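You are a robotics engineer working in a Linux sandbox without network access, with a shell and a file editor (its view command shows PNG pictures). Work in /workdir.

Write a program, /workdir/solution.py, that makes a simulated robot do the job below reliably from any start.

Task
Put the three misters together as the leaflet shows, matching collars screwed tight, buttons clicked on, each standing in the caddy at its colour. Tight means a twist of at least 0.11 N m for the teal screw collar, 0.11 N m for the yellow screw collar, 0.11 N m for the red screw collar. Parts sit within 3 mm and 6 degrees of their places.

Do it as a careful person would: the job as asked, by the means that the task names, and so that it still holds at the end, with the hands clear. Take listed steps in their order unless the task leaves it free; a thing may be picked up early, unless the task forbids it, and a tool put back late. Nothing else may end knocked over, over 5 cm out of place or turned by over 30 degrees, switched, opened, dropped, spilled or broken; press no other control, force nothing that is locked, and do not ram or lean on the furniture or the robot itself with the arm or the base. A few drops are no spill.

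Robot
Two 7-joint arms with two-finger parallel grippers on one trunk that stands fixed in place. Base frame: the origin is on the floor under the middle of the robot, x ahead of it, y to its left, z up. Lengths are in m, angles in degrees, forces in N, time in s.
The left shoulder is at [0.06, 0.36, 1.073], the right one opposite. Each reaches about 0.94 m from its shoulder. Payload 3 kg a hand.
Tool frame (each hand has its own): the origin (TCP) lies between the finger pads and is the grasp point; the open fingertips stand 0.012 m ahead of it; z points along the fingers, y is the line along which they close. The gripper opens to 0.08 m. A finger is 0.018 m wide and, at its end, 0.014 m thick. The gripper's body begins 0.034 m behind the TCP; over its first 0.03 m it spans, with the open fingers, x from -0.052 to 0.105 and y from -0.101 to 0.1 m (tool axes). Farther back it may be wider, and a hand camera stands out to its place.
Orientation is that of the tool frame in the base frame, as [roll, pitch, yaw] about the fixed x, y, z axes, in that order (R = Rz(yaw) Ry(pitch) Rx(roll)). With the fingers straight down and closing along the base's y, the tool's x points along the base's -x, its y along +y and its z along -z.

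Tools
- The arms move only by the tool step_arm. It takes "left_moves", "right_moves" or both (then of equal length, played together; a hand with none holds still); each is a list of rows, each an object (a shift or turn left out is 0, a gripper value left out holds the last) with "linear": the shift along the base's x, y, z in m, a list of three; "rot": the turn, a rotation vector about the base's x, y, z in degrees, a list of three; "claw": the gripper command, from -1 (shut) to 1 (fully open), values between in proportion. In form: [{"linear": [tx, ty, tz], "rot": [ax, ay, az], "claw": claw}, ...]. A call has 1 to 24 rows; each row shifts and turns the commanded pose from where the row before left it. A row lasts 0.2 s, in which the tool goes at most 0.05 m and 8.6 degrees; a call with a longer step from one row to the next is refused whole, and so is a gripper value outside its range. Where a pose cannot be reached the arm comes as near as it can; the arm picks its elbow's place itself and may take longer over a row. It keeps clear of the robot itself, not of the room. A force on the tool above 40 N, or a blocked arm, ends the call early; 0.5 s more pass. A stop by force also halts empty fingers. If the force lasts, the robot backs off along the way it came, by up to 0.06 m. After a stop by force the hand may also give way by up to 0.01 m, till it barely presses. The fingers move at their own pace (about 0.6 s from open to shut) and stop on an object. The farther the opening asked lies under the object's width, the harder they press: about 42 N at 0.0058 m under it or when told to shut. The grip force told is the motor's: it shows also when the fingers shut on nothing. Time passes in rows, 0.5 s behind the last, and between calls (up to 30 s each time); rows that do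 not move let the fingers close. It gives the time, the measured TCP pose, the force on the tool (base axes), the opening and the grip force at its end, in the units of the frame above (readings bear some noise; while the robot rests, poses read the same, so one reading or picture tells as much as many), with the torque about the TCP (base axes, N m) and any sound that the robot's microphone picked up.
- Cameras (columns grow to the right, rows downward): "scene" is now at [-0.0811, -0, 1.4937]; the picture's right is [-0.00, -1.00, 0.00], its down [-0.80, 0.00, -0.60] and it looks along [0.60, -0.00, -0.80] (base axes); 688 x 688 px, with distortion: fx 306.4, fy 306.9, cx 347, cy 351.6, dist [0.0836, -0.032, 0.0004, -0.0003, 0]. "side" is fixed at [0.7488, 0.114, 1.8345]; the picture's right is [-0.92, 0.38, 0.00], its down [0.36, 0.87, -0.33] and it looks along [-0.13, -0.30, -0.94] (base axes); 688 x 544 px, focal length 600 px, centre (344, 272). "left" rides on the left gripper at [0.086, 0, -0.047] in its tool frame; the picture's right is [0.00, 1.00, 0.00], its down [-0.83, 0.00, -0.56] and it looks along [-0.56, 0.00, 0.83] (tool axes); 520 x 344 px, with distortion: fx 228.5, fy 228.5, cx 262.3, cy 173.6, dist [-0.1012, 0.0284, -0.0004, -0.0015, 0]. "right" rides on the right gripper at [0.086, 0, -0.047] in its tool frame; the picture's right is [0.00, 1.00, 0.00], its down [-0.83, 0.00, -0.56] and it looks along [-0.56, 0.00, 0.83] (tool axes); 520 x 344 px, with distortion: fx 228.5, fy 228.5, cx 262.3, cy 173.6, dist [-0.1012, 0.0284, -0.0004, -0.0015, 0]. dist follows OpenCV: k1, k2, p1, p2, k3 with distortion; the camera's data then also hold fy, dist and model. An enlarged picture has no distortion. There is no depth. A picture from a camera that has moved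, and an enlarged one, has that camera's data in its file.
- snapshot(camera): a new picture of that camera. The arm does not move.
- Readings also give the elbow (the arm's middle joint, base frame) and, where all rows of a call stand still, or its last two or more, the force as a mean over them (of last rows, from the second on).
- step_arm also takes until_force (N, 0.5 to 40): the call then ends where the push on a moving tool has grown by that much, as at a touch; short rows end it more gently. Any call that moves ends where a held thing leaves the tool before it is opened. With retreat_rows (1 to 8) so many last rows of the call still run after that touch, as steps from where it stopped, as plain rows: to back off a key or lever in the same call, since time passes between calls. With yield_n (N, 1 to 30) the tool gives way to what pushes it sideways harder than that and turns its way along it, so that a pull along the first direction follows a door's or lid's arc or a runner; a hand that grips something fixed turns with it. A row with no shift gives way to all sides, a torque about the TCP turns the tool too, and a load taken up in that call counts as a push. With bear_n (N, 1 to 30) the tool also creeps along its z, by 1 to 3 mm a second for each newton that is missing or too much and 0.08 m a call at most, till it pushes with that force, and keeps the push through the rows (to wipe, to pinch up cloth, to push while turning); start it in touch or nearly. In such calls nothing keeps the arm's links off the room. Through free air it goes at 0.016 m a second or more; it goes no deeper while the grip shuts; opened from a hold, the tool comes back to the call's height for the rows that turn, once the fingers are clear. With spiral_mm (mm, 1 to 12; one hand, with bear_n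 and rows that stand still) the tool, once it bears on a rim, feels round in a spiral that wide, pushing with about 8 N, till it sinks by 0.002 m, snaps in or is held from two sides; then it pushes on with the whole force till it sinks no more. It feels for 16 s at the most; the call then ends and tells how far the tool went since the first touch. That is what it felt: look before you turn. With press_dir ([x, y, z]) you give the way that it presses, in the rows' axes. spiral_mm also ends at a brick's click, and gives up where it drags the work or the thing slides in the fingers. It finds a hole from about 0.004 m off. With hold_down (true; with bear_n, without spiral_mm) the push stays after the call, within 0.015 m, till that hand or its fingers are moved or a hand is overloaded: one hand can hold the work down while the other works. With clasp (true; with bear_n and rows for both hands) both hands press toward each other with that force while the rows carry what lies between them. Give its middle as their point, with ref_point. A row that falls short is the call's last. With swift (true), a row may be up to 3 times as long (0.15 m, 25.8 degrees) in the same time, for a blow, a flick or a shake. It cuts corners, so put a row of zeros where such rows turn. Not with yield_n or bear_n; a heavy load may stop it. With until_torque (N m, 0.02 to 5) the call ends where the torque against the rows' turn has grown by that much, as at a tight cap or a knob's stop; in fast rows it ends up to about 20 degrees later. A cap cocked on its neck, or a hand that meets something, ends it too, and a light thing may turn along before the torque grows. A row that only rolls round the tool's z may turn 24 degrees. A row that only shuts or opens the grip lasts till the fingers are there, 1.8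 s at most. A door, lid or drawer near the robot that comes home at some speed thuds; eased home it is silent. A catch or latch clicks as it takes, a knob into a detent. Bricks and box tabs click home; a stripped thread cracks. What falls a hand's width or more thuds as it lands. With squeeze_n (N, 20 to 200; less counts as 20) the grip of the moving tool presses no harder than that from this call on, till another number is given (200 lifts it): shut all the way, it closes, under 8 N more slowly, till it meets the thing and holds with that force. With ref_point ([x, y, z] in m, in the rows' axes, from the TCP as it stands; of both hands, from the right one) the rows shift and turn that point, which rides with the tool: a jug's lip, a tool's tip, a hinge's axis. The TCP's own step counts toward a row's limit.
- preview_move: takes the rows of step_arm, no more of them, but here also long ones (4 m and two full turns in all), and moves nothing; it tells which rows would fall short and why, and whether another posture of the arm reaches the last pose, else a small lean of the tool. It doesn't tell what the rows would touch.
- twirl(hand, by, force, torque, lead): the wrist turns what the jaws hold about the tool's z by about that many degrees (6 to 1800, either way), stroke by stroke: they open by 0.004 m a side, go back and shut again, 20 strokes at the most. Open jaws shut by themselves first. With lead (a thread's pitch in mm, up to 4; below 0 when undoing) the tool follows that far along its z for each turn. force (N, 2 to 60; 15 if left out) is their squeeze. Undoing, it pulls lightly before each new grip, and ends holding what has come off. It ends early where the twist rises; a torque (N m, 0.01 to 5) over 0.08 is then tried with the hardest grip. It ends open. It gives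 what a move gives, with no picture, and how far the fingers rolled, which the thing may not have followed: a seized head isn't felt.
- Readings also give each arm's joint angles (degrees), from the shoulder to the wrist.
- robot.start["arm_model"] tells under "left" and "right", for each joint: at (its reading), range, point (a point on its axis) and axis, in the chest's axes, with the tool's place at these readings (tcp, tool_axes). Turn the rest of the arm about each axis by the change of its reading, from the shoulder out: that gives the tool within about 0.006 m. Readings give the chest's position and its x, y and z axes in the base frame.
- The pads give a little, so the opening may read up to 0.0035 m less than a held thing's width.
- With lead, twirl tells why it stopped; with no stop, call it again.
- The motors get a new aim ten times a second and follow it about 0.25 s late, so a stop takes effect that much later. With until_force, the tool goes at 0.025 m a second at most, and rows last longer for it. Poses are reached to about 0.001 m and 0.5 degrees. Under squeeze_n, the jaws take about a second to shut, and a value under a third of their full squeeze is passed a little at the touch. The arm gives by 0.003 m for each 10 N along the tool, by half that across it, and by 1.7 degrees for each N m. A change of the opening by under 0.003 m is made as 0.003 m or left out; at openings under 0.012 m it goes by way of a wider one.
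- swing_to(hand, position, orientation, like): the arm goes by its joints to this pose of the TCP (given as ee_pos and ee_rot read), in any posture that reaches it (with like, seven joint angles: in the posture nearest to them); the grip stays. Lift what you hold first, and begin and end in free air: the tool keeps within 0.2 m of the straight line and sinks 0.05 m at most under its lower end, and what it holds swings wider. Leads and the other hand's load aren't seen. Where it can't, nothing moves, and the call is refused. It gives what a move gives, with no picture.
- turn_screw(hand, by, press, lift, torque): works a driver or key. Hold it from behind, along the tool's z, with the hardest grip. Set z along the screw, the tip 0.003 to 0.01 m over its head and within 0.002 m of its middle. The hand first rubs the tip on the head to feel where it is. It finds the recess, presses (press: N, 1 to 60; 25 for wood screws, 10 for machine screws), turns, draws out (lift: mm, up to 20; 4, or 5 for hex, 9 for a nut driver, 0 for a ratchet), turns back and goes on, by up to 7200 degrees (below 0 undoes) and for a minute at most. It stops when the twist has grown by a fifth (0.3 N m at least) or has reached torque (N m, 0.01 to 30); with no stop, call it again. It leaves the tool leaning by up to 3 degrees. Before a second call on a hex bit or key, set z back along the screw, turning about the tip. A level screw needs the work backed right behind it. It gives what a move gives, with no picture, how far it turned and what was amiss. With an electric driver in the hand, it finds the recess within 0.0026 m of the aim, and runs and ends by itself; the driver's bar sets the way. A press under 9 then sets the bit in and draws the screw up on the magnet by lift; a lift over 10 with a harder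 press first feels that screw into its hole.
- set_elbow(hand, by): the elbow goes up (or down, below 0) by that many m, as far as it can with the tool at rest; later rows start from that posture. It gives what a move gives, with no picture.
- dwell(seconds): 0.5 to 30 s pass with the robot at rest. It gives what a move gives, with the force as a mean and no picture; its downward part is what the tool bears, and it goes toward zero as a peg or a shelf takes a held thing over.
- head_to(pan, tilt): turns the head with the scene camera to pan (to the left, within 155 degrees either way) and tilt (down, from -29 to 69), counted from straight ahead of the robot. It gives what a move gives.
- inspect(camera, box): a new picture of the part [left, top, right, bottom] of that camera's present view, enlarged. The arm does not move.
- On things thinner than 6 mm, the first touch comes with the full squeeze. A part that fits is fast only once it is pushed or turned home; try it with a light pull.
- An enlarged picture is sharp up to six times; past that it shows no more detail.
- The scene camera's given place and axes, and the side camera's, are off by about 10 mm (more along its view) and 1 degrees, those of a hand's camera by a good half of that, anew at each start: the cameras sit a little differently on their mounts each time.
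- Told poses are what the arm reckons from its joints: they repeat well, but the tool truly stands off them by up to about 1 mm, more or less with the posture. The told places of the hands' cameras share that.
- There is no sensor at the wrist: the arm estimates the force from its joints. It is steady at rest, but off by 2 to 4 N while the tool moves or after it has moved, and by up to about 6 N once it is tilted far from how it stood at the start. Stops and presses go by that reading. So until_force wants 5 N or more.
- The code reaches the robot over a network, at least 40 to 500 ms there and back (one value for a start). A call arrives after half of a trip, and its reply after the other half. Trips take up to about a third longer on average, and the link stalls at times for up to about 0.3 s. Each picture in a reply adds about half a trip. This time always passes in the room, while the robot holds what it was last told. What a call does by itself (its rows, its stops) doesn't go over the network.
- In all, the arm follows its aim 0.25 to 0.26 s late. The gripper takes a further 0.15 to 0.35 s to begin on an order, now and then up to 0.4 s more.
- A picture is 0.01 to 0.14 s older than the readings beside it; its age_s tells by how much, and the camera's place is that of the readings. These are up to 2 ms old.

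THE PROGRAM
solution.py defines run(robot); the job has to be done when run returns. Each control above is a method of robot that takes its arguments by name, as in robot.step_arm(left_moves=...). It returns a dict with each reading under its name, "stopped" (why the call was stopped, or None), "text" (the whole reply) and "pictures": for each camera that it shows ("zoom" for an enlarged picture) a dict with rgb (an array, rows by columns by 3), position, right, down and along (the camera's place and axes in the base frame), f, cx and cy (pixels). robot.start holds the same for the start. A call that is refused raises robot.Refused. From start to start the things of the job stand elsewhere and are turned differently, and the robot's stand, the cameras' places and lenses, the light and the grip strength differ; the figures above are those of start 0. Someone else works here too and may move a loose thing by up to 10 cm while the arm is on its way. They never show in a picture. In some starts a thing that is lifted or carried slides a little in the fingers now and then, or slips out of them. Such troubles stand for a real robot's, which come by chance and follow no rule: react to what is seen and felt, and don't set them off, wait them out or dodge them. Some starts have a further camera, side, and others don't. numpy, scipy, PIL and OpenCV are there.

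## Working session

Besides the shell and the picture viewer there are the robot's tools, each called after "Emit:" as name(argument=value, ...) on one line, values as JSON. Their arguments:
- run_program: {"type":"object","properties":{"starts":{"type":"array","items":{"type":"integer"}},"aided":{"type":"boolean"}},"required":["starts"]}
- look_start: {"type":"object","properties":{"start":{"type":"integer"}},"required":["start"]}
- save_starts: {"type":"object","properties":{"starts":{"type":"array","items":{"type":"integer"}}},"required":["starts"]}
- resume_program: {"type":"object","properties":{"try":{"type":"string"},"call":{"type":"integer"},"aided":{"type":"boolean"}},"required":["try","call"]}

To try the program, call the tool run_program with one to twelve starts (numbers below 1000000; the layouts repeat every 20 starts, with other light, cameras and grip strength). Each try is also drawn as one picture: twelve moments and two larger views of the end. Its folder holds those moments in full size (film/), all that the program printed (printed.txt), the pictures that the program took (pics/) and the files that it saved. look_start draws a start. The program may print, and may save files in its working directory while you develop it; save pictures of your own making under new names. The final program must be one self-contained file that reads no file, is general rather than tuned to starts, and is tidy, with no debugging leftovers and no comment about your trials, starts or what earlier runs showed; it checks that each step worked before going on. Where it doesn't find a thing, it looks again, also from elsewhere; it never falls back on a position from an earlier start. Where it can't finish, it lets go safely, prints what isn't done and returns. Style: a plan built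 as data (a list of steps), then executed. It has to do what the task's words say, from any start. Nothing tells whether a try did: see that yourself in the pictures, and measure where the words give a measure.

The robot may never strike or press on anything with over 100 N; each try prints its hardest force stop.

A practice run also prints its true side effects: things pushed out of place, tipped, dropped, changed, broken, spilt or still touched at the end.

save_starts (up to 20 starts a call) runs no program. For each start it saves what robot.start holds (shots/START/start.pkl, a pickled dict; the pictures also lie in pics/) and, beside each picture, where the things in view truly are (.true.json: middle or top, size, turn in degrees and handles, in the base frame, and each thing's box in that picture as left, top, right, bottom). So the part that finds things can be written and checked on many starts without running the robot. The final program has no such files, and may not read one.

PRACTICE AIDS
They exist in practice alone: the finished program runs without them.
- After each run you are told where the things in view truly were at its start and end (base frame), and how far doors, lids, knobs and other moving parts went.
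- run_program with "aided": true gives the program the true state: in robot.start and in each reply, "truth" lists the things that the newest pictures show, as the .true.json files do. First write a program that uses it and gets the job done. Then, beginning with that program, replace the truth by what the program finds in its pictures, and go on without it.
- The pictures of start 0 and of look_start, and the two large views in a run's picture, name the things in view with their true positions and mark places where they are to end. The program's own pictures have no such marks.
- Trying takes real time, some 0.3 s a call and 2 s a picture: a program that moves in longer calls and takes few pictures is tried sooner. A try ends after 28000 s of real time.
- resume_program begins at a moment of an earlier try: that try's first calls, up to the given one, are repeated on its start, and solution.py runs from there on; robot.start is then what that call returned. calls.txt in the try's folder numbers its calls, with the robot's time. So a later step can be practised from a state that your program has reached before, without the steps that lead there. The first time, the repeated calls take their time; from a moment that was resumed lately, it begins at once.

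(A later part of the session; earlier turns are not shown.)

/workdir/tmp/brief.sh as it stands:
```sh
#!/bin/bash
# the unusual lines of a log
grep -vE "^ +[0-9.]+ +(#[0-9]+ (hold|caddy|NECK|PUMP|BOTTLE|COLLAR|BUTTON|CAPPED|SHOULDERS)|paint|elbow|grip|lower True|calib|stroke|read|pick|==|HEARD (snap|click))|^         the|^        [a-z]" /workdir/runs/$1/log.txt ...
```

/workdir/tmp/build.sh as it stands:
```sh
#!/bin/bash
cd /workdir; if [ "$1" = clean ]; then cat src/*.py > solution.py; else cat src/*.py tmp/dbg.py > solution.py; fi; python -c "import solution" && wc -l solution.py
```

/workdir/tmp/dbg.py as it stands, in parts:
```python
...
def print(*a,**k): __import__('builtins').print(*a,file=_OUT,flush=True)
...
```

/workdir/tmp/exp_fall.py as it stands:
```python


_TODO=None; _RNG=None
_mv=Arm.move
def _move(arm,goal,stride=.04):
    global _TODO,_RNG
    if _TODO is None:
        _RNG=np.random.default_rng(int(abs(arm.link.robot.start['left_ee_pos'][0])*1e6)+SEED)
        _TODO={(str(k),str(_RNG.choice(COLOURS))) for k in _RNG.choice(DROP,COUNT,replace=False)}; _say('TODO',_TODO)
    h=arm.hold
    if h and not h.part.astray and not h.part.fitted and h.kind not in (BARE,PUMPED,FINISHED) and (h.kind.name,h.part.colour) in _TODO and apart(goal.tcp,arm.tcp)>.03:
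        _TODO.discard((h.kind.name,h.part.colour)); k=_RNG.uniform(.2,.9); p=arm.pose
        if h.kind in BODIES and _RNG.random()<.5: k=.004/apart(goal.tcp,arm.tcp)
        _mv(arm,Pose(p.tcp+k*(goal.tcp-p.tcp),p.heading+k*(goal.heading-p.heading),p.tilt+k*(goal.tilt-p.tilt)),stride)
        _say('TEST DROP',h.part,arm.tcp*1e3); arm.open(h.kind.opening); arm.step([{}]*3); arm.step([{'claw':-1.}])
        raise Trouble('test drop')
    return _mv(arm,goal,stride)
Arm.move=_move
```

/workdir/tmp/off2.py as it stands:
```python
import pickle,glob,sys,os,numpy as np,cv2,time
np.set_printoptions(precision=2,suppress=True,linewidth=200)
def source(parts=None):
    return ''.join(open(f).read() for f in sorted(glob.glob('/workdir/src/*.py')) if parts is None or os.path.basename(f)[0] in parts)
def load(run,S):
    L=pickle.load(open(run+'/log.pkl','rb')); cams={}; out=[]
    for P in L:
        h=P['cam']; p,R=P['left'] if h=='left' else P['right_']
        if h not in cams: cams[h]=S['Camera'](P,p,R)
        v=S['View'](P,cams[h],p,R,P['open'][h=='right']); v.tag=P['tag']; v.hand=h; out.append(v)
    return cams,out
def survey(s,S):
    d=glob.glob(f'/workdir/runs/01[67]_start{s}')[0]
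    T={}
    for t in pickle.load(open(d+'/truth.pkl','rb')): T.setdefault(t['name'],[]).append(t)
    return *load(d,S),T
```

```bash
cd /workdir; tmp/build.sh; (time python tmp/mock.py > tmp/mock_after.txt 2>&1) 2>&1 | grep real & (time REPS=1 timeout 500 python tmp/mock2.py pump,body,bottle 0 1 2 3 4 5 6 7 > tmp/m2_a.txt 2>&1) 2>&1 | grep real; wait; grep -c "All three" tmp/mock_after.txt; cut -c1-200 tmp/m2_a.txt | tail -40; cat tmp/mock2.py
```

```text
2434 solution.py
real	2m24.703s
real	2m28.419s
20
0 pump 84 caddy [-29  39] 177 stand [  48 -133] easel [-518  171] reach 0.73 infr@13 t-21 lay no hand has room to take the red 4s
0 body 90 caddy [  26 -102] 139 stand [ -99 -167] easel [-484   22] reach 0.59 38r@8 t0 lay | 4r@105 t-40→50 ok 7s
0 bottle 90 caddy [-131   78] 138 stand [102 -38] easel [-613  225] reach 0.78 42l@67 t-20 lay | 4r@101 t-40→50 ok 7s
1 pump 116 caddy [-96  58] 73 stand [ 62 -77] easel [-591  219] reach 0.79 34l@8 t11 lay | 6l@18 t29→-55 ok 9s
1 body 90 caddy [  54 -121] -51 stand [-117 -228] easel [-447   34] reach 0.62 5l@105 t-50→40 ok 2s
1 bottle 90 caddy [   7 -117] -98 stand [-113 -181] easel [-493   40] reach 0.62 6r@102 t-50→40 ok 2s
2 pump 116 caddy [-103   60] -12 stand [ 80 -56] easel [-624  201] reach 0.68 54l@-54 t-46 lay | 6l@18 t29→-55 ok 9s
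2 body 90 caddy [-51 -71] -173 stand [ -48 -115] easel [-558   76] reach 0.57 infr@99 t-5 lay no hand has room to take the yel 5s
2 bottle 90 caddy [143 -86] 121 stand [ -54 -310] easel [-363   80] reach 0.64 25r@68 t-25→60 ok 2s
3 pump 116 caddy [-105    9] -89 stand [ 49 -51] easel [-625  167] reach 0.63 38l@-82 t-24 lay | 37r@-32 t6 lay | 6r@18 t29→-55 ok 15s
3 body 90 caddy [-42  53] -5 stand [  86 -119] easel [-557  204] reach 0.67 infr@105 t-50 lay no hand has room to take the tea 3s
3 bottle 90 caddy [149  44] 170 stand [  56 -308] easel [-368  174] reach 0.69 10r@68 t-30→60 ok 2s
4 pump 116 caddy [149 -55] -125 stand [   7 -306] easel [-380  140] reach 0.77 36r@-9 t6 lay | 6r@18 t29→-55 ok 8s
4 body 90 caddy [ -22 -186] -5 stand [-147 -155] easel [-536  -10] reach 0.59 7r@66 t-30→60 ok 2s
4 bottle 90 caddy [  63 -113] 26 stand [ -62 -230] easel [-459   72] reach 0.68 36r@91 t-0 lay | 4r@102 t-50→40 ok 8s
5 pump 116 caddy [-119  154] 106 stand [160 -45] easel [-562  360] reach 0.86 34l@-33 t4 lay | 36l@-31 t1 lay | 7l@18 t29→-55 ok 14s
5 body 90 caddy [ -58 -113] 117 stand [-111  -83] easel [-548   86] reach 0.59 33r@61 t5 lay | 5l@105 t-50→40 ok 7s
5 bottle 90 caddy [143 -40] -100 stand [ -56 -291] easel [-335  123] reach 0.70 37r@93 t10 lay | 8r@68 t-30→60 ok 7s
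6 pump 84 caddy [-109  -23] -93 stand [  0 -49] easel [-620  124] reach 0.63 59l@33 t-34 lay | 6l@18 t29→-55 ok 10s
6 body 90 caddy [ 125 -175] -60 stand [ -97 -310] easel [-372   -5] reach 0.56 12r@104 t35→-55 ok 2s
6 bottle 90 caddy [ 16 -72] 8 stand [ -20 -182] easel [-490   86] reach 0.60 infr@102 t-55 lay no hand has room to take the tea 3s
7 pump 84 caddy [ 55 -99] 57 stand [ -94 -185] easel [-518  -23] reach 0.54 38r@-8 t11 lay | 6r@18 t29→-55 ok 10s
7 body 90 caddy [ 129 -121] -167 stand [-133 -252] easel [-445  -50] reach 0.52 7r@120 t-30→60 ok 3s
7 bottle 90 caddy [  78 -152] 37 stand [-151 -195] easel [-498  -77] reach 0.49 13r@68 t-30→60 ok 2s
[(('body', 'no'), 2), (('body', 'ok'), 6), (('bottle', 'no'), 1), (('bottle', 'ok'), 7), (('pump', 'no'), 1), (('pump', 'ok'), 7)]
# feasibility of rescues for random lying parts, with the kinematic mock
import sys; sys.argv,ARGS=sys.argv[:1]+['-1'],sys.argv[1:]
src=open('tmp/mock.py').read().split('_init=Job.__init__')[0]; exec(src)
Arm.shut=lambda s,w:_shut(s,w or .02)
KN={'bottle':BOTTLES,'pump':PUMPS,'collar':COLLARS,'button':BUTTONS,'body':SCREWED}
from collections import Counter
N=Counter(); LANDED=[0,0]; _sf=Hands.set_free; out=[]
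def sf(s,arm):
    part=arm.hold.part; sh=part.kind.whole; part.foot,part.axis=s.foot_in(arm),arm.axes@attitude(0,arm.hold.tilt).T@UP
    if part.lean<max(sh.tipping,2): part.axis=UP; part.foot=at_height(part.foot,PUMPS.seat if part.kind is PUMPS else TABLE)
    elif part.lean>180-sh.tipping and sh.length<.03: part.axis=-UP; part.foot=at_height(part.foot,TABLE+sh.length)
    else:
        mid=part.foot+part.axis*sh.middle[2]; part.axis=turn((84 if part.kind is PUMPS else 90)*level(bearing(part.axis)+90))@UP; part.foot=mid-part.axis*sh.middle[2]; part.foot[2]+=TABLE-part.points[:,2].min()
    LANDED[:]=part.foot,part.axis; _sf(s,arm)
Hands.set_free=sf
def ex(s,part): part.lose(part.last_seen); part.foot,part.axis=LANDED
Hands.examine=ex
_su=Hands.stand_up
def su(s,part):
    w=s.best_rescue(part); out.append('%.0f%s@%.0f t%.0f%s'%(w.cost,w.arm.side[0],(w.grip.tcp-part.foot)@part.axis*1e3,w.grip.tilt,'→%.0f'%w.end.tilt if w.end else ' lay'))
    s.best_rescue=lambda p:w
    try: _su(s,part)
    finally: del s.best_rescue
Hands.stand_up=su
_ma=Job.move_aside
def ma(s,p): out.append('move '+p.colour+' '+p.kind.name); _ma(s,p)
Job.move_aside=ma
for s in [int(a) for a in ARGS[1:]]:
    rng=np.random.default_rng(s)
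    for name in ARGS[0].split(','):
      for rep in range(int(os.environ.get('REPS',2))):
        cad,st,lf,feet,bare,cams,T=setup(s); t0=time.time()
        if lf is None: lf=(at_height(st[0],TABLE)+[.395,-.562,0],-45.)
        kind=KN[name]; m=Mock(); j=Job(m); b=j.bench; b.caddy,b.stand,b.leaflet,(b.bare,b.elbow_room)=cad,st,lf,bare
        lp=[t for n in T if 'loop' in n for t in T[n]][0]['centre']; b.pail=Block(at_height(lp,TABLE)+[.057,.066,0],TABLE+.13,.093)
        for k,p in b.parts.items(): p.foot=feet[k[0].name,k[1]]
        for a in j.arms: a.camera=cams[a.side]; m.p[a.side]=a.rest.tcp.copy()
        j.link.state=m.read(); col=COLOURS[rng.integers(3)]; order=['bottle','pump','collar','body','button']
        part=b.part(kind,col); origin=part.foot if name!='body' else np.array([.55,0,.8])
        for (k,c),p in b.parts.items():
            if (order.index(k.name),COLOURS.index(c))<(order.index(name),COLOURS.index(col)) and not (name=='body' and k is COLLARS and COLOURS.index(c)>COLOURS.index(col)):
                p.foot,p.fitted=at_height(cad.hole(c),k.seat),True; b.join(c,{BOTTLES:BARE,PUMPS:PUMPED,COLLARS:SCREWED,BUTTONS:FINISHED}[k])
        part.lose(origin); sh=kind.whole
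        SIG=rng.choice([.02,.06,.13],p=[.35,.4,.25])
        while 1:
            mid=at_height(origin+rng.uniform()*(cad.hole(col)-origin)+rng.normal(0,SIG,3),0); lean=rng.choice({'pump':[84,84,116],'collar':[90,180,0],'button':[90,180,0]}.get(name,[90]))
            part.axis=turn(lean*level(rng.uniform(0,360)))@UP; part.foot=mid-part.axis*sh.middle[2]; part.foot[2]+=TABLE-part.points[:,2].min()
            pts=np.vstack([part.foot+z*part.axis+r*np.array([[1,0,0],[-1,0,0],[0,1,0],[0,-1,0]]) for r,z in sh.slices()])
            if min(bl.gap(pts,0).min() for bl in b.blocks([part]))>0.0005 and (mid-lf[0])@level(45)>-.11 and (mid-st[0])@level(135)<.09: break
        out.clear(); LANDED[:]=part.foot,part.axis; rel=turn([0,0,-cad.heading])@(mid-cad.middle); rs=turn([0,0,-st[1]])@(mid-st[0]); br=bearing(part.axis)-cad.heading
        try: j.fetch(part); res='ok'+'!'*len([p for p in b.displaced() if p is not part])
        except Trouble as e: res=str(e)[:32]
        N[name,res[:2]]+=1; print(s,name,lean,'caddy',(rel[:2]*1e3).astype(int),'%d'%wrap(br),'stand',(rs[:2]*1e3).astype(int),'easel',(turn([0,0,-lf[1]])@(mid-lf[0])*1e3)[:2].astype(int),'reach %.2f'%apart(mid,[.06,-.36]),' | '.join(out),res,'%.0fs'%(time.time()-t0),flush=True)
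print(sorted(N.items()))
```

```bash
cd /workdir; grep -H "TODO\|TEST DROP" runs/039_*/log.txt | cut -c1-170; cat tmp/dbg.py
```

```text
runs/039_start300/log.txt:    0.0 TODO {('bottle', 'red'), ('button', 'red')}
runs/039_start300/log.txt:  209.4 TEST DROP the red mister's bottle [ 640.8 -104.7  947.6]
runs/039_start300/log.txt: 1250.5 TEST DROP the red mister's button [548.7 -36.  891.7]
runs/039_start302/log.txt:    0.0 TODO {('collar', 'yellow'), ('pump', 'teal')}
runs/039_start302/log.txt:  236.3 TEST DROP the teal mister's pump [ 504.8   25.9 1025.3]
runs/039_start302/log.txt:  891.4 TEST DROP the yellow mister's collar [ 655.  -181.7  935.4]
runs/039_start304/log.txt:    0.0 TODO {('body', 'teal'), ('pump', 'teal')}
runs/039_start304/log.txt:  243.9 TEST DROP the teal mister's pump [ 554.1  168.8 1026.3]
runs/039_start306/log.txt:    0.0 TODO {('bottle', 'teal'), ('body', 'red')}
runs/039_start306/log.txt:  131.4 TEST DROP the teal mister's bottle [604.2   8.4 945.8]
runs/039_start306/log.txt: 1093.7 TEST DROP the red mister's body [604.  -19.1 955.4]
runs/039_start307/log.txt:    0.0 TODO {('bottle', 'teal'), ('body', 'yellow')}
runs/039_start307/log.txt:  138.1 TEST DROP the teal mister's bottle [ 595.5  -34.4 1019. ]
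runs/039_start307/log.txt: 1023.7 TEST DROP the yellow mister's body [560.9  25.6 954.4]
runs/039_start308/log.txt:    0.0 TODO {('button', 'yellow'), ('body', 'red')}
runs/039_start308/log.txt: 1267.6 TEST DROP the red mister's body [ 783.1    1.3 1017.2]
runs/039_start308/log.txt: 2085.8 TEST DROP the yellow mister's button [739.6  -5.4 944.2]
runs/039_start310/log.txt:    0.0 TODO {('body', 'teal'), ('bottle', 'red')}
runs/039_start310/log.txt:  199.8 TEST DROP the red mister's bottle [ 532.4   62.7 1019.7]
runs/039_start310/log.txt:  915.9 TEST DROP the teal mister's body [ 587.   -44.8 1076.1]
runs/039_start313/log.txt:    0.0 TODO {('button', 'red'), ('pump', 'yellow')}
runs/039_start313/log.txt:  264.8 TEST DROP the yellow mister's pump [ 415.5   78.5 1020.5]
runs/039_start313/log.txt: 2349.9 TEST DROP the red mister's button [467.8 -29.6 915.7]
runs/039_start315/log.txt:    0.0 TODO {('collar', 'yellow'), ('pump', 'teal')}
runs/039_start315/log.txt:  269.4 TEST DROP the teal mister's pump [ 611.5   67.9 1028.5]
runs/039_start319/log.txt:    0.0 TODO {('button', 'yellow'), ('bottle', 'yellow')}
runs/039_start319/log.txt:  183.3 TEST DROP the yellow mister's bottle [726.5   0.6 947. ]
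runs/039_start319/log.txt: 1284.3 TEST DROP the yellow mister's button [510.   24.9 889.1]


# DEV HOOKS
import pickle as _pk, sys as _sys, traceback as _tb
np.set_printoptions(precision=1,suppress=True,linewidth=200)
LOG=[]; _J={}; _T={}
_OUT=open('log.txt','w') if __name__!='solution' else None
def print(*a,**k): __import__('builtins').print(*a,file=_OUT,flush=True)
def _say(*a): print('%7.1f'%_J['job'].link.state['time_s'],*a)
def _caller():
    f=_sys._getframe(2); n=[]
    while f and len(n)<6:
        if not f.f_code.co_name.startswith(('_','<')): n.append(f.f_code.co_name)
        f=f.f_back
    return n
_call=Link.call
def _c(self,control,**k):
    j0=self.state.get(k.get('hand','left')+'_joint angles'); r=_call(self,control,**k)
    if control=='swing_to': _say('  SWING',k['hand'],np.array(j0).astype(int),np.array(r[k['hand']+'_joint angles']).astype(int))
    if control=='set_elbow': _say('  elbow',k['hand'],np.array(j0).astype(int),np.array(r[k['hand']+'_joint angles']).astype(int))
    if r.get('stopped') and 'until_force' not in k: _say('STOP',control,r['stopped'])
    if r.get('heard'): _say('HEARD',r['heard'])
    return r
Link.call=_c
_look=Arm.look
def _l(self,points=None,margin=.008):
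    v=_look(self,points,margin); st=self.link.state
    P=dict(jpg=cv2.imencode('.jpg',v.rgb,[cv2.IMWRITE_JPEG_QUALITY,98,cv2.IMWRITE_JPEG_SAMPLING_FACTOR,cv2.IMWRITE_JPEG_SAMPLING_FACTOR_444])[1],f=v.focal[0],fy=v.focal[1],cx=v.centre[0]+.5,cy=v.centre[1]+.5,dist=v.dist)
    P.update(cam=self.side,tag=[n for n in _caller() if n!='view_of'][0],tcp=v.tcp,axes=v.axes,open=v.opening,truth=st.get('truth'),t=st['time_s'],corr=self.camera.correction.copy(),white=self.camera.white,mount=(self.camera.place,self.camera.axes),fits=[],hold=self.hold and (self.hold.kind.name,self.hold.offset.copy(),self.hold.tilt))
    v.log=P; v.index=len(LOG); LOG.append(P); return v
Arm.look=_l
def _near(view,p,word=None):
    T=[t for t in view.log['truth'] or [] if 'foot_top_z' in t and (word is None or word in t['name'])]
    if not T: return ''
    t=min(T,key=lambda t:apart(t['centre'],p)); return 'true %s d %s z %s tilt %s'%(t['name'],(np.array(t['centre'][:2])-p[:2])*1e3,t['foot_top_z'],t.get('tilt'))
_NAMES={id(v):k for k,v in list(globals().items()) if isinstance(v,Shape)}
_NAMES.update({id(k.whole):'MISTER' for k in BODIES[1:]}); _NAMES.update({id(k.shape):'SHOULDERS' for k in BODIES})
_WORD={'NECK':'bottle','BOTTLE':'bottle','PUMP':'pump','COLLAR':'collar','BUTTON':'button','CAPPED':'pump','MISTER':'bottle','WHOLE_PUMP':'pump','SHOULDERS':'bottle'}
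_align=align
def align(views,outline,pose,start,spread,reach,correction=lambda x:None):
    x,share=_align(views,outline,pose,start,spread,reach,correction)
    if len(views)==1 and hasattr(views[0],'log'):
        v=views[0]; o,R=pose(x); px=v.project(o+outline(v,x)[0]@R.T); v.log['fits'].append(dict(start=np.array(start),x=x,share=share,px=px[sample(v.open,px)>.99])); v.log['mask']=cv2.imencode('.png',(v.open*255).astype(np.uint8))[1]
        if outline is Caddy.outline: _say('  #%d caddy %.2f shift'%(v.index,share),(x-start)*[1e3,1e3,1])
    elif len(x)==9: _say('  calib %.2f'%share,x*[1e3,1e3,1,1e3,1e3,1e3,10,10,10])
    return x,share
_fu=fit_upright
def fit_upright(view,shape,foot,reach,rise=.1*MM):
    x,share=_fu(view,shape,foot,reach,rise); n=_NAMES.get(id(shape),'SHOULDERS' if shape.cut else 'CAPPED'); view.log['fits'][-1]['shape']=n
    _say('  #%d %s %.2f'%(view.index,n,share),x*1e3,'shift',(x-foot)*1e3,_near(view,x,_WORD.get(n))); return x,share
_ps=paint_share
def paint_share(view,shape,foot,axes,surface):
    p=_ps(view,shape,foot,axes,surface)
    if _caller()[0]=='sight': _say('     paint %.2f'%p)
    return p
_refit=Hold.refit
def _r(self,view):
    o,t=self.offset.copy(),self.tilt; s=_refit(self,view); foot=view.tcp+view.axes@self.point
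    _say('  #%d hold %s %.2f'%(view.index,self.kind.name,s),o*1e3,'d',(self.offset-o)*1e3,'dtilt %.1f'%(self.tilt-t),'z %.1f'%(foot[2]*1e3),_near(view,foot,_WORD[_NAMES[id(self.kind.whole)]])); return s
Hold.refit=_r
def _wrap(cls,name,after):
    f=getattr(cls,name)
    def _g(self,*a,**k):
        r=f(self,*a,**k); after(self,r,*a); return r
    setattr(cls,name,_g)
_pick=Hands.pick
def _p(s,arm,part,grip): _say('pick',part,*((arm.side,int(grip.heading),grip.tilt) if arm else ())); _pick(s,arm,part,grip)
Hands.pick=_p
_wrap(Hands,'lower',lambda s,r,arm,h,stops:_say('  lower',r,'h %d'%h,(s.foot_in(arm)-stops[-1])*1e3,arm.reading('wrist_force')))
_wrap(Hands,'close_on',lambda s,r,arm,*a:_say('  grip',arm.side,'%.1f'%(arm.opening*1e3),arm.hold.offset*1e3,'F %.0f'%arm.reading('grip_force')))
_wrap(Job,'stroke',lambda s,r,arm,c:_say('  stroke',int(s.turned[c]),'z %.1f'%(s.bench.part(COLLARS,c).foot[2]*1e3),arm.reading('joint angles')[6]))
_TW=[]
def _rel(s,arm):
    if not s.link.robot.start.get('truth'): return ''
    c=arm.hold.part.colour; T=s.link.robot.snapshot(camera=s.other(arm).side).get('truth') or []
    y={t['name'].split()[-1]:t.get('yaw') for t in T if t['name'].startswith(c) and t['name'].split()[-1] in('bottle','collar')}
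    try: return 'rel %.0f'%wrap(y['collar']-y['bottle'])
    except Exception: return str(y)
_twist=Job.twist
def _tw(s,arm):
    a=_rel(s,arm); h=arm.pose.heading; helper=s.other(arm); op=helper.open
    def rd(): return (arm.reading('ft_torque')[2]-helper.reading('ft_torque')[2])/2
    def o(w): b=rd(); op(w); _TW.append(b-rd())
    helper.open=o
    try: _twist(s,arm)
    finally: del helper.open; _say('  twist',np.round(np.array(_TW)*100).astype(int),a,_rel(s,arm),'hand %.0f'%(arm.pose.heading-h)); _TW.clear()
Job.twist=_tw
def _rd(b,r,views):
    T={}
    for v in views:
        for t in v.log['truth'] or []: T[t['name'],tuple(np.round(t['centre'],2))]=t
    class _V: log=dict(truth=list(T.values()))
    _say('read caddy',b.caddy.numbers*[1e3,1e3,1],'stand',b.stand,'leaflet',b.leaflet and (b.leaflet[0]*1e3,b.leaflet[1]),'bare',len(b.bare))
    for p in b.parts.values():
        if not p.fitted:
            n='' if p.foot is None else _near(_V,p.foot,p.kind.name.replace('body','bottle')); print('        ',p,None if p.foot is None else p.foot*1e3,n.split(' z ')[0])
_wrap(Bench,'read',_rd)
def _lose(p,r,place):
    j=_J['job']; _say('LOST',p,place*1e3,[round(a.opening*1e3,1) for a in j.arms])
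    if j.link.robot.start.get('truth'):
        for t in j.link.robot.snapshot(camera='scene').get('truth') or []:
            if p.kind.name.replace('body','bottle') in t['name']: print('       ',t['name'],np.array(t['centre'])*1e3,t.get('foot_top_z'),t.get('tilt'))
_wrap(Part,'lose',_lose)
_ff=fit_fallen
def fit_fallen(views,shape,surface,middle,axes,blocks):
    r=_ff(views,shape,surface,middle,axes,blocks); sh,foot,axis=r; m=foot+axis*shape.middle[2]
    T=[t for v in views for t in v.log['truth'] or [] if _WORD[_NAMES[id(shape)]] in t['name']]; t=min(T,key=lambda t:np.linalg.norm(t['centre']-m),default=None)
    _say('  #%d-%d fallen %.2f'%(views[0].index,views[-1].index,sh),'guess',middle*1e3,'mid',m*1e3,'lean %.0f bearing %.0f'%(np.degrees(np.arccos(np.clip(axis[2],-1,1))),bearing(axis)),t and (t['name'],t['centre'],t['tilt']))
    axes=turn(np.degrees(np.arccos(np.clip(axis[2],-1,1)))*level(bearing(axis)+90))
    for v in views: v.log['fits'].append(dict(share=sh,px=v.project(foot+shape.outline(v,foot,axes)[0]@axes.T)))
    return r
_res=Hands.rescues
def _rs(s,arm,part):
    W=list(_res(s,arm,part))
    for r in sorted(W,key=lambda r:r.cost)[:1]: _say('  rescue',arm.side,'%.1f'%r.cost,'open %.0f at %.0f'%(r.opening*1e3,(r.grip.tcp-part.foot)@part.axis*1e3),'grip',r.grip.tcp*1e3,'h %.0f t %.0f lean %.0f'%(r.grip.heading,r.grip.tilt,r.lean),'end',r.end and (r.end.tcp*1e3,'h %.0f t %.0f'%(r.end.heading,r.end.tilt)))
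    return W
Hands.rescues=_rs
_wrap(Job,'clear_way',lambda s,r,part,*a:r and _say('  CLEARED for',part))
_lg=Job.let_go
def _lg2(s):
    e=_sys.exc_info()[1]
    if e is not None and not isinstance(e,Trouble): print(_tb.format_exc())
    for a in s.arms: _say('  joints',a.side,a.reading('joint angles').astype(int),a.tcp*1e3,'h %.0f t %.0f'%(a.pose.heading,a.pose.tilt))
    _lg(s)
Job.let_go=_lg2
_init=Job.__init__
def _i(self,robot): _init(self,robot); _J['job']=self
Job.__init__=_i
_attempt=attempt
def attempt(job,step):
    _say('==',step.text); r=_attempt(job,step); _pk.dump(LOG,open('log.pkl','wb')); return r
_run=run
def run(robot):
    try: _run(robot)
    except Exception: print(_tb.format_exc())
    finally: _pk.dump(LOG,open('log.pkl','wb')); _say('end')
```

```bash
cd /workdir; sed "s/; _say('TODO',_TODO)/; _TODO={t for t in _TODO if t[0]=='pump'} or {('pump',str(_RNG.choice(COLOURS)))}; _say('TODO',_TODO)/" tmp/exp_fall.py > tmp/exp_pump.py; echo "PLAN=PLAN[:8]" >> tmp/exp_pump.py; (cat src/*.py tmp/dbg.py; echo "SEED=0; ATTEMPTS=3; COUNT=2; DROP=('pump','collar','button','body','bottle')"; cat tmp/exp_pump.py) > solution.py; python -c "import solution; print([s.text for s in solution.PLAN])"
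```

```text
['find the caddy and the parts', 'bring out small parts that would be shut in', 'stand the teal bottle in the caddy', 'stand the yellow bottle in the caddy', 'stand the red bottle in the caddy', 'put a pump into the teal bottle', 'put a pump into the yellow bottle', 'put a pump into the red bottle']
```

Emit:
run_program(starts=[315,313,301,305,309,311,316,317], aided=true)

```text
start 315: the program ran to its end; ended at 796 s after 469 calls; force stops 0; side effects: none; picture: runs/040_start315/film.png
truly, at the start (base frame, m): wooden caddy middle [0.685, 0.011, 0.816], turned -40.0 degrees; teal mister bottle middle [0.631, -0.104, 0.849], turned -94.0 degrees; spray pump middle [0.517, 0.097, 0.867], turned -31.0 degrees; yellow mister bottle middle [0.537, 0.006, 0.849], turned 142.0 degrees; spray pump middle [0.54, 0.135, 0.867], turned -31.0 degrees; red mister bottle middle [0.433, 0.039, 0.849], turned 114.0 degrees; spray pump middle [0.564, 0.174, 0.867], turned -31.0 degrees; teal screw collar middle [0.82, -0.089, 0.808], turned -40.0 degrees; spray button middle [0.486, -0.015, 0.807], turned 68.0 degrees; yellow screw collar middle [0.654, -0.206, 0.808], turned 50.0 degrees; spray button middle [0.553, -0.053, 0.807], turned 110.0 degrees; red screw collar middle [0.771, -0.244, 0.808], turned -57.0 degrees; spray button middle [0.673, -0.146, 0.807], turned -177.0 degrees; pail's wire loop middle [0.68, 0.316, 0.898], turned to -0.0 degrees (shut 0.0, open 85.0); drying stand middle [0.54, 0.135, 0.85], turned 59.0 degrees; wide wash brush middle [0.708, 0.431, 0.901], turned -55.0 degrees
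truly, at the end (base frame, m): wooden caddy middle [0.685, 0.011, 0.816], turned -40.0 degrees; teal mister bottle middle [0.641, 0.059, 0.857], turned -81.0 degrees; spray pump middle [0.641, 0.058, 0.874], turned -108.0 degrees; yellow mister bottle middle [0.691, 0.017, 0.857], turned 151.0 degrees; spray pump middle [0.691, 0.016, 0.874], turned -35.0 degrees; red mister bottle middle [0.74, -0.025, 0.857], turned 94.0 degrees; spray pump middle [0.74, -0.025, 0.874], turned -1.0 degrees; teal screw collar middle [0.82, -0.089, 0.808], turned -40.0 degrees; spray button middle [0.486, -0.015, 0.807], turned 68.0 degrees; yellow screw collar middle [0.654, -0.206, 0.808], turned 50.0 degrees; spray button middle [0.552, -0.055, 0.807], turned 112.0 degrees; red screw collar middle [0.771, -0.244, 0.808], turned -57.0 degrees; spray button middle [0.673, -0.146, 0.807], turned -177.0 degrees
truly, parts that move: pail's wire loop turns from 0 (shut) to 85 (open) degrees: -0 at the start, -0 to -0 on the way, -0 at the end

start 313: the program ran to its end; ended at 1101 s after 734 calls; force stops 0; side effects: none; picture: runs/040_start313/film.png
truly, at the start (base frame, m): wooden caddy middle [0.541, 0.008, 0.816], turned -62.0 degrees; teal mister bottle middle [0.622, -0.126, 0.849], turned -1.0 degrees; spray pump middle [0.421, 0.103, 0.867], turned -45.0 degrees; yellow mister bottle middle [0.708, -0.07, 0.849], turned -41.0 degrees; spray pump middle [0.453, 0.134, 0.867], turned -45.0 degrees; red mister bottle middle [0.687, -0.312, 0.849], turned 78.0 degrees; spray pump middle [0.484, 0.166, 0.867], turned -45.0 degrees; teal screw collar middle [0.74, -0.122, 0.808], turned -21.0 degrees; spray button middle [0.373, 0.011, 0.807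], turned -48.0 degrees; yellow screw collar middle [0.602, -0.213, 0.808], turned -21.0 degrees; spray button middle [0.458, -0.049, 0.807], turned -161.0 degrees; red screw collar middle [0.717, -0.186, 0.808], turned -51.0 degrees; spray button middle [0.522, -0.146, 0.807], turned 99.0 degrees; drying stand middle [0.453, 0.134, 0.85], turned 45.0 degrees; pail's wire loop middle [0.61, 0.316, 0.898], turned to -0.0 degrees (shut 0.0, open 85.0); wide wash brush middle [0.637, 0.431, 0.901], turned -55.0 degrees
truly, at the end (base frame, m): wooden caddy middle [0.541, 0.008, 0.816], turned -62.0 degrees; teal mister bottle middle [0.518, 0.069, 0.857], turned 8.0 degrees; spray pump middle [0.519, 0.069, 0.874], turned -54.0 degrees; yellow mister bottle middle [0.548, 0.011, 0.857], turned -38.0 degrees; spray pump middle [0.548, 0.012, 0.874], turned 62.0 degrees; red mister bottle middle [0.578, -0.047, 0.857], turned 105.0 degrees; spray pump middle [0.578, -0.047, 0.874], turned -58.0 degrees; teal screw collar middle [0.74, -0.122, 0.808], turned -21.0 degrees; spray button middle [0.373, 0.011, 0.807], turned -48.0 degrees; yellow screw collar middle [0.602, -0.214, 0.808], turned -22.0 degrees; spray button middle [0.458, -0.049, 0.807], turned -161.0 degrees; red screw collar middle [0.717, -0.186, 0.808], turned -51.0 degrees; spray button middle [0.522, -0.146, 0.807], turned 99.0 degrees
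truly, parts that move: pail's wire loop turns from 0 (shut) to 85 (open) degrees: -0 at the start, -0 to -0 on the way, -0 at the end

start 301: the program ran to its end; ended at 903 s after 559 calls; force stops 0; side effects: ms pump1 on the floor; picture: runs/040_start301/film.png
truly, at the start (base frame, m): wooden caddy middle [0.61, 0.115, 0.816], turned -45.0 degrees; teal mister bottle middle [0.657, -0.151, 0.849], turned 169.0 degrees; spray pump middle [0.456, 0.209, 0.867], turned -45.0 degrees; yellow mister bottle middle [0.757, 0.024, 0.849], turned -70.0 degrees; spray pump middle [0.488, 0.24, 0.867], turned -45.0 degrees; red mister bottle middle [0.609, -0.037, 0.849], turned -164.0 degrees; spray pump middle [0.52, 0.272, 0.867], turned -45.0 degrees; teal screw collar middle [0.803, -0.013, 0.808], turned 33.0 degrees; spray button middle [0.508, 0.114, 0.807], turned 77.0 degrees; yellow screw collar middle [0.716, -0.112, 0.808], turned 87.0 degrees; spray button middle [0.589, 0.036, 0.807], turned 109.0 degrees; red screw collar middle [0.682, -0.013, 0.808], turned 157.0 degrees; spray button middle [0.498, -0.027, 0.807], turned -91.0 degrees; pail's wire loop middle [0.645, 0.422, 0.898], turned to -0.0 degrees (shut 0.0, open 85.0); drying stand middle [0.488, 0.24, 0.85], turned 45.0 degrees; wide wash brush middle [0.672, 0.538, 0.901], turned -55.0 degrees
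truly, at the end (base frame, m): wooden caddy middle [0.61, 0.115, 0.816], turned -45.0 degrees; teal mister bottle middle [0.57, 0.166, 0.857], turned -164.0 degrees; spray pump middle [0.57, 0.165, 0.874], turned -54.0 degrees; yellow mister bottle middle [0.615, 0.121, 0.857], turned -67.0 degrees; spray pump middle [0.245, 0.393, 0.007], turned -143.0 degrees; red mister bottle middle [0.662, 0.074, 0.857], turned -153.0 degrees; spray pump middle [0.662, 0.074, 0.874], turned -60.0 degrees; teal screw collar middle [0.803, -0.013, 0.808], turned 33.0 degrees; spray button middle [0.508, 0.114, 0.807], turned 77.0 degrees; yellow screw collar middle [0.716, -0.112, 0.808], turned 87.0 degrees; spray button middle [0.589, 0.036, 0.807], turned 109.0 degrees; red screw collar middle [0.682, -0.013, 0.808], turned 157.0 degrees; spray button middle [0.498, -0.027, 0.807], turned -91.0 degrees; pail's wire loop middle [0.645, 0.422, 0.898], turned to -0.0 degrees (shut 0.0, open 85.0)
truly, parts that move: pail's wire loop turns from 0 (shut) to 85 (open) degrees: -0 at the start, -0 to -0 on the way, -0 at the end

start 305: the program ran to its end; ended at 963 s after 592 calls; force stops 0; side effects: none; picture: runs/040_start305/film.png
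truly, at the start (base frame, m): wooden caddy middle [0.644, 0.025, 0.816], turned -50.0 degrees; teal mister bottle middle [0.724, -0.111, 0.849], turned -87.0 degrees; spray pump middle [0.513, 0.109, 0.867], turned -44.0 degrees; yellow mister bottle middle [0.525, -0.009, 0.849], turned 112.0 degrees; spray pump middle [0.544, 0.142, 0.867], turned -44.0 degrees; red mister bottle middle [0.59, -0.068, 0.849], turned -3.0 degrees; spray pump middle [0.575, 0.174, 0.867], turned -44.0 degrees; teal screw collar middle [0.781, -0.072, 0.808], turned -10.0 degrees; spray button middle [0.456, 0.041, 0.807], turned 77.0 degrees; yellow screw collar middle [0.689, -0.243, 0.808], turned -27.0 degrees; spray button middle [0.566, -0.137, 0.807], turned -37.0 degrees; red screw collar middle [0.784, -0.143, 0.808], turned -57.0 degrees; spray button middle [0.635, -0.115, 0.807], turned 28.0 degrees; pail's wire loop middle [0.68, 0.316, 0.898], turned to -0.0 degrees (shut 0.0, open 85.0); drying stand middle [0.544, 0.142, 0.85], turned 46.0 degrees; wide wash brush middle [0.708, 0.431, 0.901], turned -55.0 degrees
truly, at the end (base frame, m): wooden caddy middle [0.66, 0.01, 0.816], turned -54.0 degrees; teal mister bottle middle [0.628, 0.068, 0.857], turned -12.0 degrees; spray pump middle [0.629, 0.068, 0.874], turned -71.0 degrees; yellow mister bottle middle [0.666, 0.015, 0.857], turned 107.0 degrees; spray pump middle [0.666, 0.015, 0.874], turned -43.0 degrees; red mister bottle middle [0.704, -0.038, 0.857], turned -9.0 degrees; spray pump middle [0.704, -0.037, 0.874], turned -63.0 degrees; teal screw collar middle [0.781, -0.072, 0.808], turned -10.0 degrees; spray button middle [0.456, 0.041, 0.807], turned 77.0 degrees; yellow screw collar middle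 [0.689, -0.243, 0.808], turned -27.0 degrees; spray button middle [0.566, -0.137, 0.807], turned -37.0 degrees; red screw collar middle [0.784, -0.143, 0.808], turned -57.0 degrees; spray button middle [0.635, -0.115, 0.807], turned 28.0 degrees
truly, parts that move: pail's wire loop turns from 0 (shut) to 85 (open) degrees: -0 at the start, -0 to -0 on the way, -0 at the end

start 309: the program ran to its end; ended at 761 s after 456 calls; force stops 0; side effects: none; picture: runs/040_start309/film.png
truly, at the start (base frame, m): wooden caddy middle [0.57, 0.071, 0.816], turned 29.0 degrees; teal mister bottle middle [0.619, -0.134, 0.849], turned -76.0 degrees; spray pump middle [0.4, 0.084, 0.867], turned -49.0 degrees; yellow mister bottle middle [0.455, -0.042, 0.849], turned 123.0 degrees; spray pump middle [0.434, 0.114, 0.867], turned -49.0 degrees; red mister bottle middle [0.521, -0.165, 0.849], turned -62.0 degrees; spray pump middle [0.468, 0.143, 0.867], turned -49.0 degrees; teal screw collar middle [0.716, -0.023, 0.808], turned 130.0 degrees; spray button middle [0.349, 0.014, 0.807], turned -67.0 degrees; yellow screw collar middle [0.655, -0.067, 0.808], turned -64.0 degrees; spray button middle [0.501, -0.081, 0.807], turned -77.0 degrees; red screw collar middle [0.661, -0.256, 0.808], turned -39.0 degrees; spray button middle [0.551, -0.109, 0.807], turned -19.0 degrees; pail's wire loop middle [0.61, 0.316, 0.898], turned to -0.0 degrees (shut 0.0, open 85.0); wide wash brush middle [0.637, 0.431, 0.901], turned -55.0 degrees; black flat brush middle [0.656, 0.445, 0.902], turned -48.0 degrees
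truly, at the end (base frame, m): wooden caddy middle [0.57, 0.071, 0.816], turned 29.0 degrees; teal mister bottle middle [0.51, 0.046, 0.857], turned -76.0 degrees; spray pump middle [0.51, 0.046, 0.874], turned 129.0 degrees; yellow mister bottle middle [0.566, 0.078, 0.857], turned 140.0 degrees; spray pump middle [0.567, 0.078, 0.874], turned -45.0 degrees; red mister bottle middle [0.622, 0.11, 0.857], turned -37.0 degrees; spray pump middle [0.622, 0.11, 0.874], turned -45.0 degrees; teal screw collar middle [0.716, -0.023, 0.808], turned 130.0 degrees; spray button middle [0.345, 0.01, 0.807], turned -72.0 degrees; yellow screw collar middle [0.655, -0.067, 0.808], turned -64.0 degrees; spray button middle [0.501, -0.081, 0.807], turned -77.0 degrees; red screw collar middle [0.661, -0.256, 0.808], turned -39.0 degrees; spray button middle [0.551, -0.109, 0.807], turned -19.0 degrees
truly, parts that move: pail's wire loop turns from 0 (shut) to 85 (open) degrees: -0 at the start, -0 to -0 on the way, -0 at the end

start 311: the program ran to its end; ended at 863 s after 595 calls; force stops 0; side effects: ms pump1 on the floor; picture: runs/040_start311/film.png
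truly, at the start (base frame, m): wooden caddy middle [0.657, 0.098, 0.816], turned -54.0 degrees; teal mister bottle middle [0.73, -0.065, 0.849], turned 179.0 degrees; spray pump middle [0.481, 0.141, 0.867], turned -47.0 degrees; yellow mister bottle middle [0.533, 0.088, 0.849], turned 125.0 degrees; spray pump middle [0.514, 0.172, 0.867], turned -47.0 degrees; red mister bottle middle [0.648, -0.13, 0.849], turned -133.0 degrees; spray pump middle [0.547, 0.203, 0.867], turned -47.0 degrees; teal screw collar middle [0.774, -0.015, 0.808], turned 79.0 degrees; spray button middle [0.64, -0.061, 0.807], turned 98.0 degrees; yellow screw collar middle [0.748, -0.147, 0.808], turned 34.0 degrees; spray button middle [0.619, 0.021, 0.807], turned -89.0 degrees; red screw collar middle [0.827, -0.12, 0.808], turned -27.0 degrees; spray button middle [0.555, -0.025, 0.807], turned -131.0 degrees; drying stand middle [0.514, 0.172, 0.85], turned 43.0 degrees; pail's wire loop middle [0.68, 0.387, 0.898], turned to -0.0 degrees (shut 0.0, open 85.0); wide wash brush middle [0.708, 0.502, 0.901], turned -55.0 degrees
truly, at the end (base frame, m): wooden caddy middle [0.657, 0.098, 0.816], turned -54.0 degrees; teal mister bottle middle [0.624, 0.154, 0.857], turned -163.0 degrees; spray pump middle [0.624, 0.155, 0.874], turned -33.0 degrees; yellow mister bottle middle [0.663, 0.102, 0.857], turned 119.0 degrees; spray pump middle [0.445, -0.188, 0.007], turned 27.0 degrees; red mister bottle middle [0.701, 0.049, 0.857], turned -122.0 degrees; spray pump middle [0.701, 0.05, 0.874], turned -57.0 degrees; teal screw collar middle [0.774, -0.015, 0.808], turned 79.0 degrees; spray button middle [0.64, -0.061, 0.807], turned 98.0 degrees; yellow screw collar middle [0.748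, -0.147, 0.808], turned 34.0 degrees; spray button middle [0.619, 0.021, 0.807], turned -89.0 degrees; red screw collar middle [0.827, -0.12, 0.808], turned -27.0 degrees; spray button middle [0.555, -0.025, 0.807], turned -131.0 degrees
truly, parts that move: pail's wire loop turns from 0 (shut) to 85 (open) degrees: -0 at the start, -0 to -0 on the way, -0 at the end

start 316: the program ran to its end; ended at 933 s after 614 calls; force stops 0; side effects: none; picture: runs/040_start316/film.png
truly, at the start (base frame, m): wooden caddy middle [0.531, -0.078, 0.816], turned -44.0 degrees; teal mister bottle middle [0.483, -0.213, 0.849], turned 63.0 degrees; spray pump middle [0.383, -0.013, 0.867], turned -43.0 degrees; yellow mister bottle middle [0.655, -0.162, 0.849], turned -98.0 degrees; spray pump middle [0.413, 0.02, 0.867], turned -43.0 degrees; red mister bottle middle [0.521, -0.266, 0.849], turned 144.0 degrees; spray pump middle [0.444, 0.053, 0.867], turned -43.0 degrees; teal screw collar middle [0.727, -0.211, 0.808], turned -30.0 degrees; spray button middle [0.366, -0.128, 0.807], turned -145.0 degrees; yellow screw collar middle [0.62, -0.267, 0.808], turned -76.0 degrees; spray button middle [0.49, -0.145, 0.807], turned 143.0 degrees; red screw collar middle [0.708, -0.301, 0.808], turned -42.0 degrees; spray button middle [0.59, -0.223, 0.807], turned -8.0 degrees; pail's wire loop middle [0.574, 0.21, 0.898], turned to -0.0 degrees (shut 0.0, open 85.0); wide wash brush middle [0.602, 0.325, 0.901], turned -55.0 degrees; black flat brush middle [0.62, 0.339, 0.902], turned -48.0 degrees
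truly, at the end (base frame, m): wooden caddy middle [0.531, -0.078, 0.816], turned -44.0 degrees; teal mister bottle middle [0.49, -0.027, 0.857], turned 80.0 degrees; spray pump middle [0.489, -0.027, 0.874], turned -55.0 degrees; yellow mister bottle middle [0.537, -0.073, 0.857], turned -171.0 degrees; spray pump middle [0.537, -0.073, 0.874], turned -59.0 degrees; red mister bottle middle [0.584, -0.117, 0.857], turned 157.0 degrees; spray pump middle [0.585, -0.116, 0.874], turned -148.0 degrees; teal screw collar middle [0.727, -0.211, 0.808], turned -30.0 degrees; spray button middle [0.366, -0.128, 0.807], turned -145.0 degrees; yellow screw collar middle [0.62, -0.267, 0.808], turned -76.0 degrees; spray button middle [0.49, -0.145, 0.807], turned 143.0 degrees; red screw collar middle [0.708, -0.301, 0.808], turned -42.0 degrees; spray button middle [0.59, -0.223, 0.807], turned -8.0 degrees
truly, parts that move: pail's wire loop turns from 0 (shut) to 85 (open) degrees: -0 at the start, -0 to -0 on the way, -0 at the end

start 317: the program ran to its end; ended at 746 s after 482 calls; force stops 0; side effects: none; picture: runs/040_start317/film.png
truly, at the start (base frame, m): wooden caddy middle [0.615, -0.007, 0.816], turned -34.0 degrees; teal mister bottle middle [0.53, -0.119, 0.849], turned -55.0 degrees; spray pump middle [0.451, 0.046, 0.867], turned -45.0 degrees; yellow mister bottle middle [0.763, -0.117, 0.849], turned 4.0 degrees; spray pump middle [0.483, 0.078, 0.867], turned -45.0 degrees; red mister bottle middle [0.675, -0.32, 0.849], turned -86.0 degrees; spray pump middle [0.515, 0.11, 0.867], turned -45.0 degrees; teal screw collar middle [0.808, -0.182, 0.808], turned -39.0 degrees; spray button middle [0.496, -0.023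, 0.807], turned -30.0 degrees; yellow screw collar middle [0.77, -0.229, 0.808], turned 134.0 degrees; spray button middle [0.586, -0.172, 0.807], turned 88.0 degrees; red screw collar middle [0.678, -0.194, 0.808], turned -86.0 degrees; spray button middle [0.607, -0.132, 0.807], turned 16.0 degrees; pail's wire loop middle [0.645, 0.281, 0.898], turned to -0.0 degrees (shut 0.0, open 85.0); drying stand middle [0.483, 0.078, 0.85], turned 45.0 degrees; wide wash brush middle [0.672, 0.396, 0.901], turned -55.0 degrees
truly, at the end (base frame, m): wooden caddy middle [0.615, -0.007, 0.816], turned -34.0 degrees; teal mister bottle middle [0.565, 0.037, 0.857], turned -42.0 degrees; spray pump middle [0.566, 0.037, 0.874], turned -44.0 degrees; yellow mister bottle middle [0.62, 0.0, 0.857], turned 17.0 degrees; spray pump middle [0.62, 0.0, 0.874], turned 145.0 degrees; red mister bottle middle [0.673, -0.037, 0.857], turned -62.0 degrees; spray pump middle [0.673, -0.038, 0.874], turned -49.0 degrees; teal screw collar middle [0.808, -0.182, 0.808], turned -39.0 degrees; spray button middle [0.496, -0.023, 0.807], turned -30.0 degrees; yellow screw collar middle [0.77, -0.229, 0.808], turned 134.0 degrees; spray button middle [0.586, -0.172, 0.807], turned 88.0 degrees; red screw collar middle [0.678, -0.194, 0.808], turned -86.0 degrees; spray button middle [0.607, -0.132, 0.807], turned 16.0 degrees
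truly, parts that move: pail's wire loop turns from 0 (shut) to 85 (open) degrees: -0 at the start, -0 to -0 on the way, -0 at the end
```

```bash
cd /workdir; tmp/brief.sh 040_start305 190; echo; tmp/brief.sh 040_start315 190
```

```text
 0.0 TODO {('pump', 'teal')}
 270.4 TEST DROP the teal mister's pump [ 569.4 92.5 1025.7]
put a pump into the teal bottle: test drop
 274.4 joints right [ 27 26 17 89 -8 65 -40] [ 569.5 92.3 1025.9] h 87 t -0
 274.4 joints left [-29 -42 2 134 1 87 -27] [ 350.8 500.5 1220.4] h -0 t -0
 274.4 LOST the teal mister's pump [ 569.5 92.3 1025.9] [0.0, 80.1]
 344.2 LOST the teal mister's pump [ 569.5 92.3 1025.9] [80.1, 80.1]
 379.1 #45-49 fallen 0.77 guess [579.1 65.5 841.3] mid [581.5 65. 836.7] lean 81 bearing 79 ('spray pump', [0.58, 0.064, 0.837], 81)
 379.1 rescue right 48.6 open 21 at -82 grip [572.1 17.4 830.3] h 59 t 24 lean 81 end None
 379.1 rescue left 46.6 open 21 at -81 grip [572.1 17.4 833.6] h -121 t -54 lean -81 end None
 379.1 rescue right 48.4 open 21 at -82 grip [572.1 17.4 828.8] h 59 t 24 lean 81 end None
 379.1 rescue left 47.0 open 21 at -81 grip [572.1 17.4 833.6] h -121 t -54 lean -81 end None
 412.5 LOST the teal mister's pump [447.3 -69.2 830.5] [80.1, 3.3]
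 490.7 LOST the teal mister's pump [447.3 -69.2 830.5] [80.1, 79.4]
 527.4 #63-67 fallen 0.27 guess [513.2 108.2 867. ] mid [512.8 111.8 861.5] lean 88 bearing 1 ('spray pump', [0.544, 0.142, 0.867], 0)
 557.4 #68-72 fallen 0.54 guess [629.2 67.2 874. ] mid [636.8 63.1 874. ] lean 16 bearing 147 ('spray pump', [0.544, 0.142, 0.867], 0)
 601.6 #73-80 fallen 0.79 guess [489.8 -78.9 809.3] mid [491.4 -80.1 806.5] lean 83 bearing -6 ('spray pump', [0.491, -0.08, 0.806], 83)
 601.6 rescue right 9.6 open 23 at 18 grip [541.3 -85.1 817.5] h -6 t -23 lean 83 end (array([629.2, 67.2, 907. ]), 'h 82 t 60')
 601.6 rescue left 9.2 open 23 at 19 grip [541.7 -85.2 817.7] h -6 t -28 lean 83 end (array([629.2, 67.2, 907. ]), 'h -122 t 55')
 601.6 rescue right 9.1 open 23 at 18 grip [541.3 -85.1 817.5] h -6 t -23 lean 83 end (array([629.2, 67.2, 907. ]), 'h 52 t 60')
 601.6 rescue left 9.6 open 23 at 18 grip [541.3 -85.1 817.5] h -6 t -23 lean 83 end (array([629.2, 67.2, 907. ]), 'h 38 t 60')
 640.9 LOST the teal mister's pump [ 626. 63.1 1032.1] [11.0, 79.4]
 715.2 SWING right [-137 63 142 132 -34 103 14] [ -5 -44 -13 134 -9 88 -15]
 737.4 LOST the teal mister's pump [ 626. 63.1 1032.1] [79.9, 79.4]
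 773.1 #95-99 fallen 0.28 guess [513.2 108.2 867. ] mid [513.9 106.5 853.9] lean 6 bearing 109 ('spray pump', [0.544, 0.142, 0.867], 0)
 799.9 #100-104 fallen 0.96 guess [629.2 67.2 874. ] mid [629.2 67.4 874.1] lean 0 bearing 173 ('spray pump', [0.628, 0.067, 0.874], 0)
All three misters are put together and stand in the caddy.
 963.0 end

 0.0 TODO {('pump', 'teal')}
 286.3 TEST DROP the teal mister's pump [ 612.1 68.2 1028.1]
 287.6 HEARD thud
put a pump into the teal bottle: test drop
 290.4 joints right [ 19 30 23 84 -12 67 -38] [ 612. 68.1 1027.7] h 83 t 0
 290.4 joints left [ -8 -43 -12 134 -7 88 -16] [ 349.8 500.1 1220.5] h -0 t 0
 290.4 LOST the teal mister's pump [ 612. 68.1 1027.7] [0.0, 32.8]
 363.6 LOST the teal mister's pump [ 612. 68.1 1027.7] [79.8, 79.8]
 401.5 #45-49 fallen 0.30 guess [520. 96. 867.] mid [519.3 93.7 854. ] lean 7 bearing 126 ('spray pump', [0.54, 0.135, 0.867], 0)
 433.3 #50-54 fallen 0.59 guess [640.3 59.3 874. ] mid [646.7 53.6 872.6] lean 12 bearing 136 ('spray pump', [0.54, 0.135, 0.867], 0)
 467.8 #55-59 fallen 0.82 guess [537.1 -1.9 810.4] mid [532. 6.4 808.6] lean 85 bearing -68 ('spray pump', [0.532, 0.006, 0.807], 85)
 467.8 rescue right 10.3 open 32 at -2 grip [543.2 -21. 821.1] h 112 t 30 lean -85 end (array([640.3, 59.3, 907. ]), 'h 121 t -55')
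 467.8 rescue left 13.0 open 32 at -3 grip [543. -20.6 817.6] h -68 t -25 lean 85 end (array([640.3, 59.3, 907. ]), 'h -112 t 60')
 467.8 rescue right 10.4 open 32 at -2 grip [543.2 -21. 821.1] h 112 t 30 lean -85 end (array([640.3, 59.3, 907. ]), 'h 121 t -55')
 467.8 rescue left 12.8 open 32 at -3 grip [543. -20.6 817.6] h -68 t -25 lean 85 end (array([640.3, 59.3, 907. ]), 'h 38 t 60')
 483.3 SWING left [ 27 -54 -32 133 -25 96 4] [ -5 -44 -13 135 -9 88 -15]
 509.3 LOST the teal mister's pump [ 635.1 68.5 1010.4] [19.0, 79.8]
 585.9 LOST the teal mister's pump [ 635.1 68.5 1010.4] [80.1, 79.8]
 624.0 #74-78 fallen 0.31 guess [518. 97.3 867. ] mid [520.3 93.3 853.8] lean 8 bearing 132 ('spray pump', [0.54, 0.135, 0.867], 0)
 654.0 #79-83 fallen 0.96 guess [640.3 59.3 874. ] mid [640.7 58.3 874. ] lean 0 bearing 30 ('spray pump', [0.641, 0.058, 0.874], 0)
All three misters are put together and stand in the caddy.
 795.6 end
```

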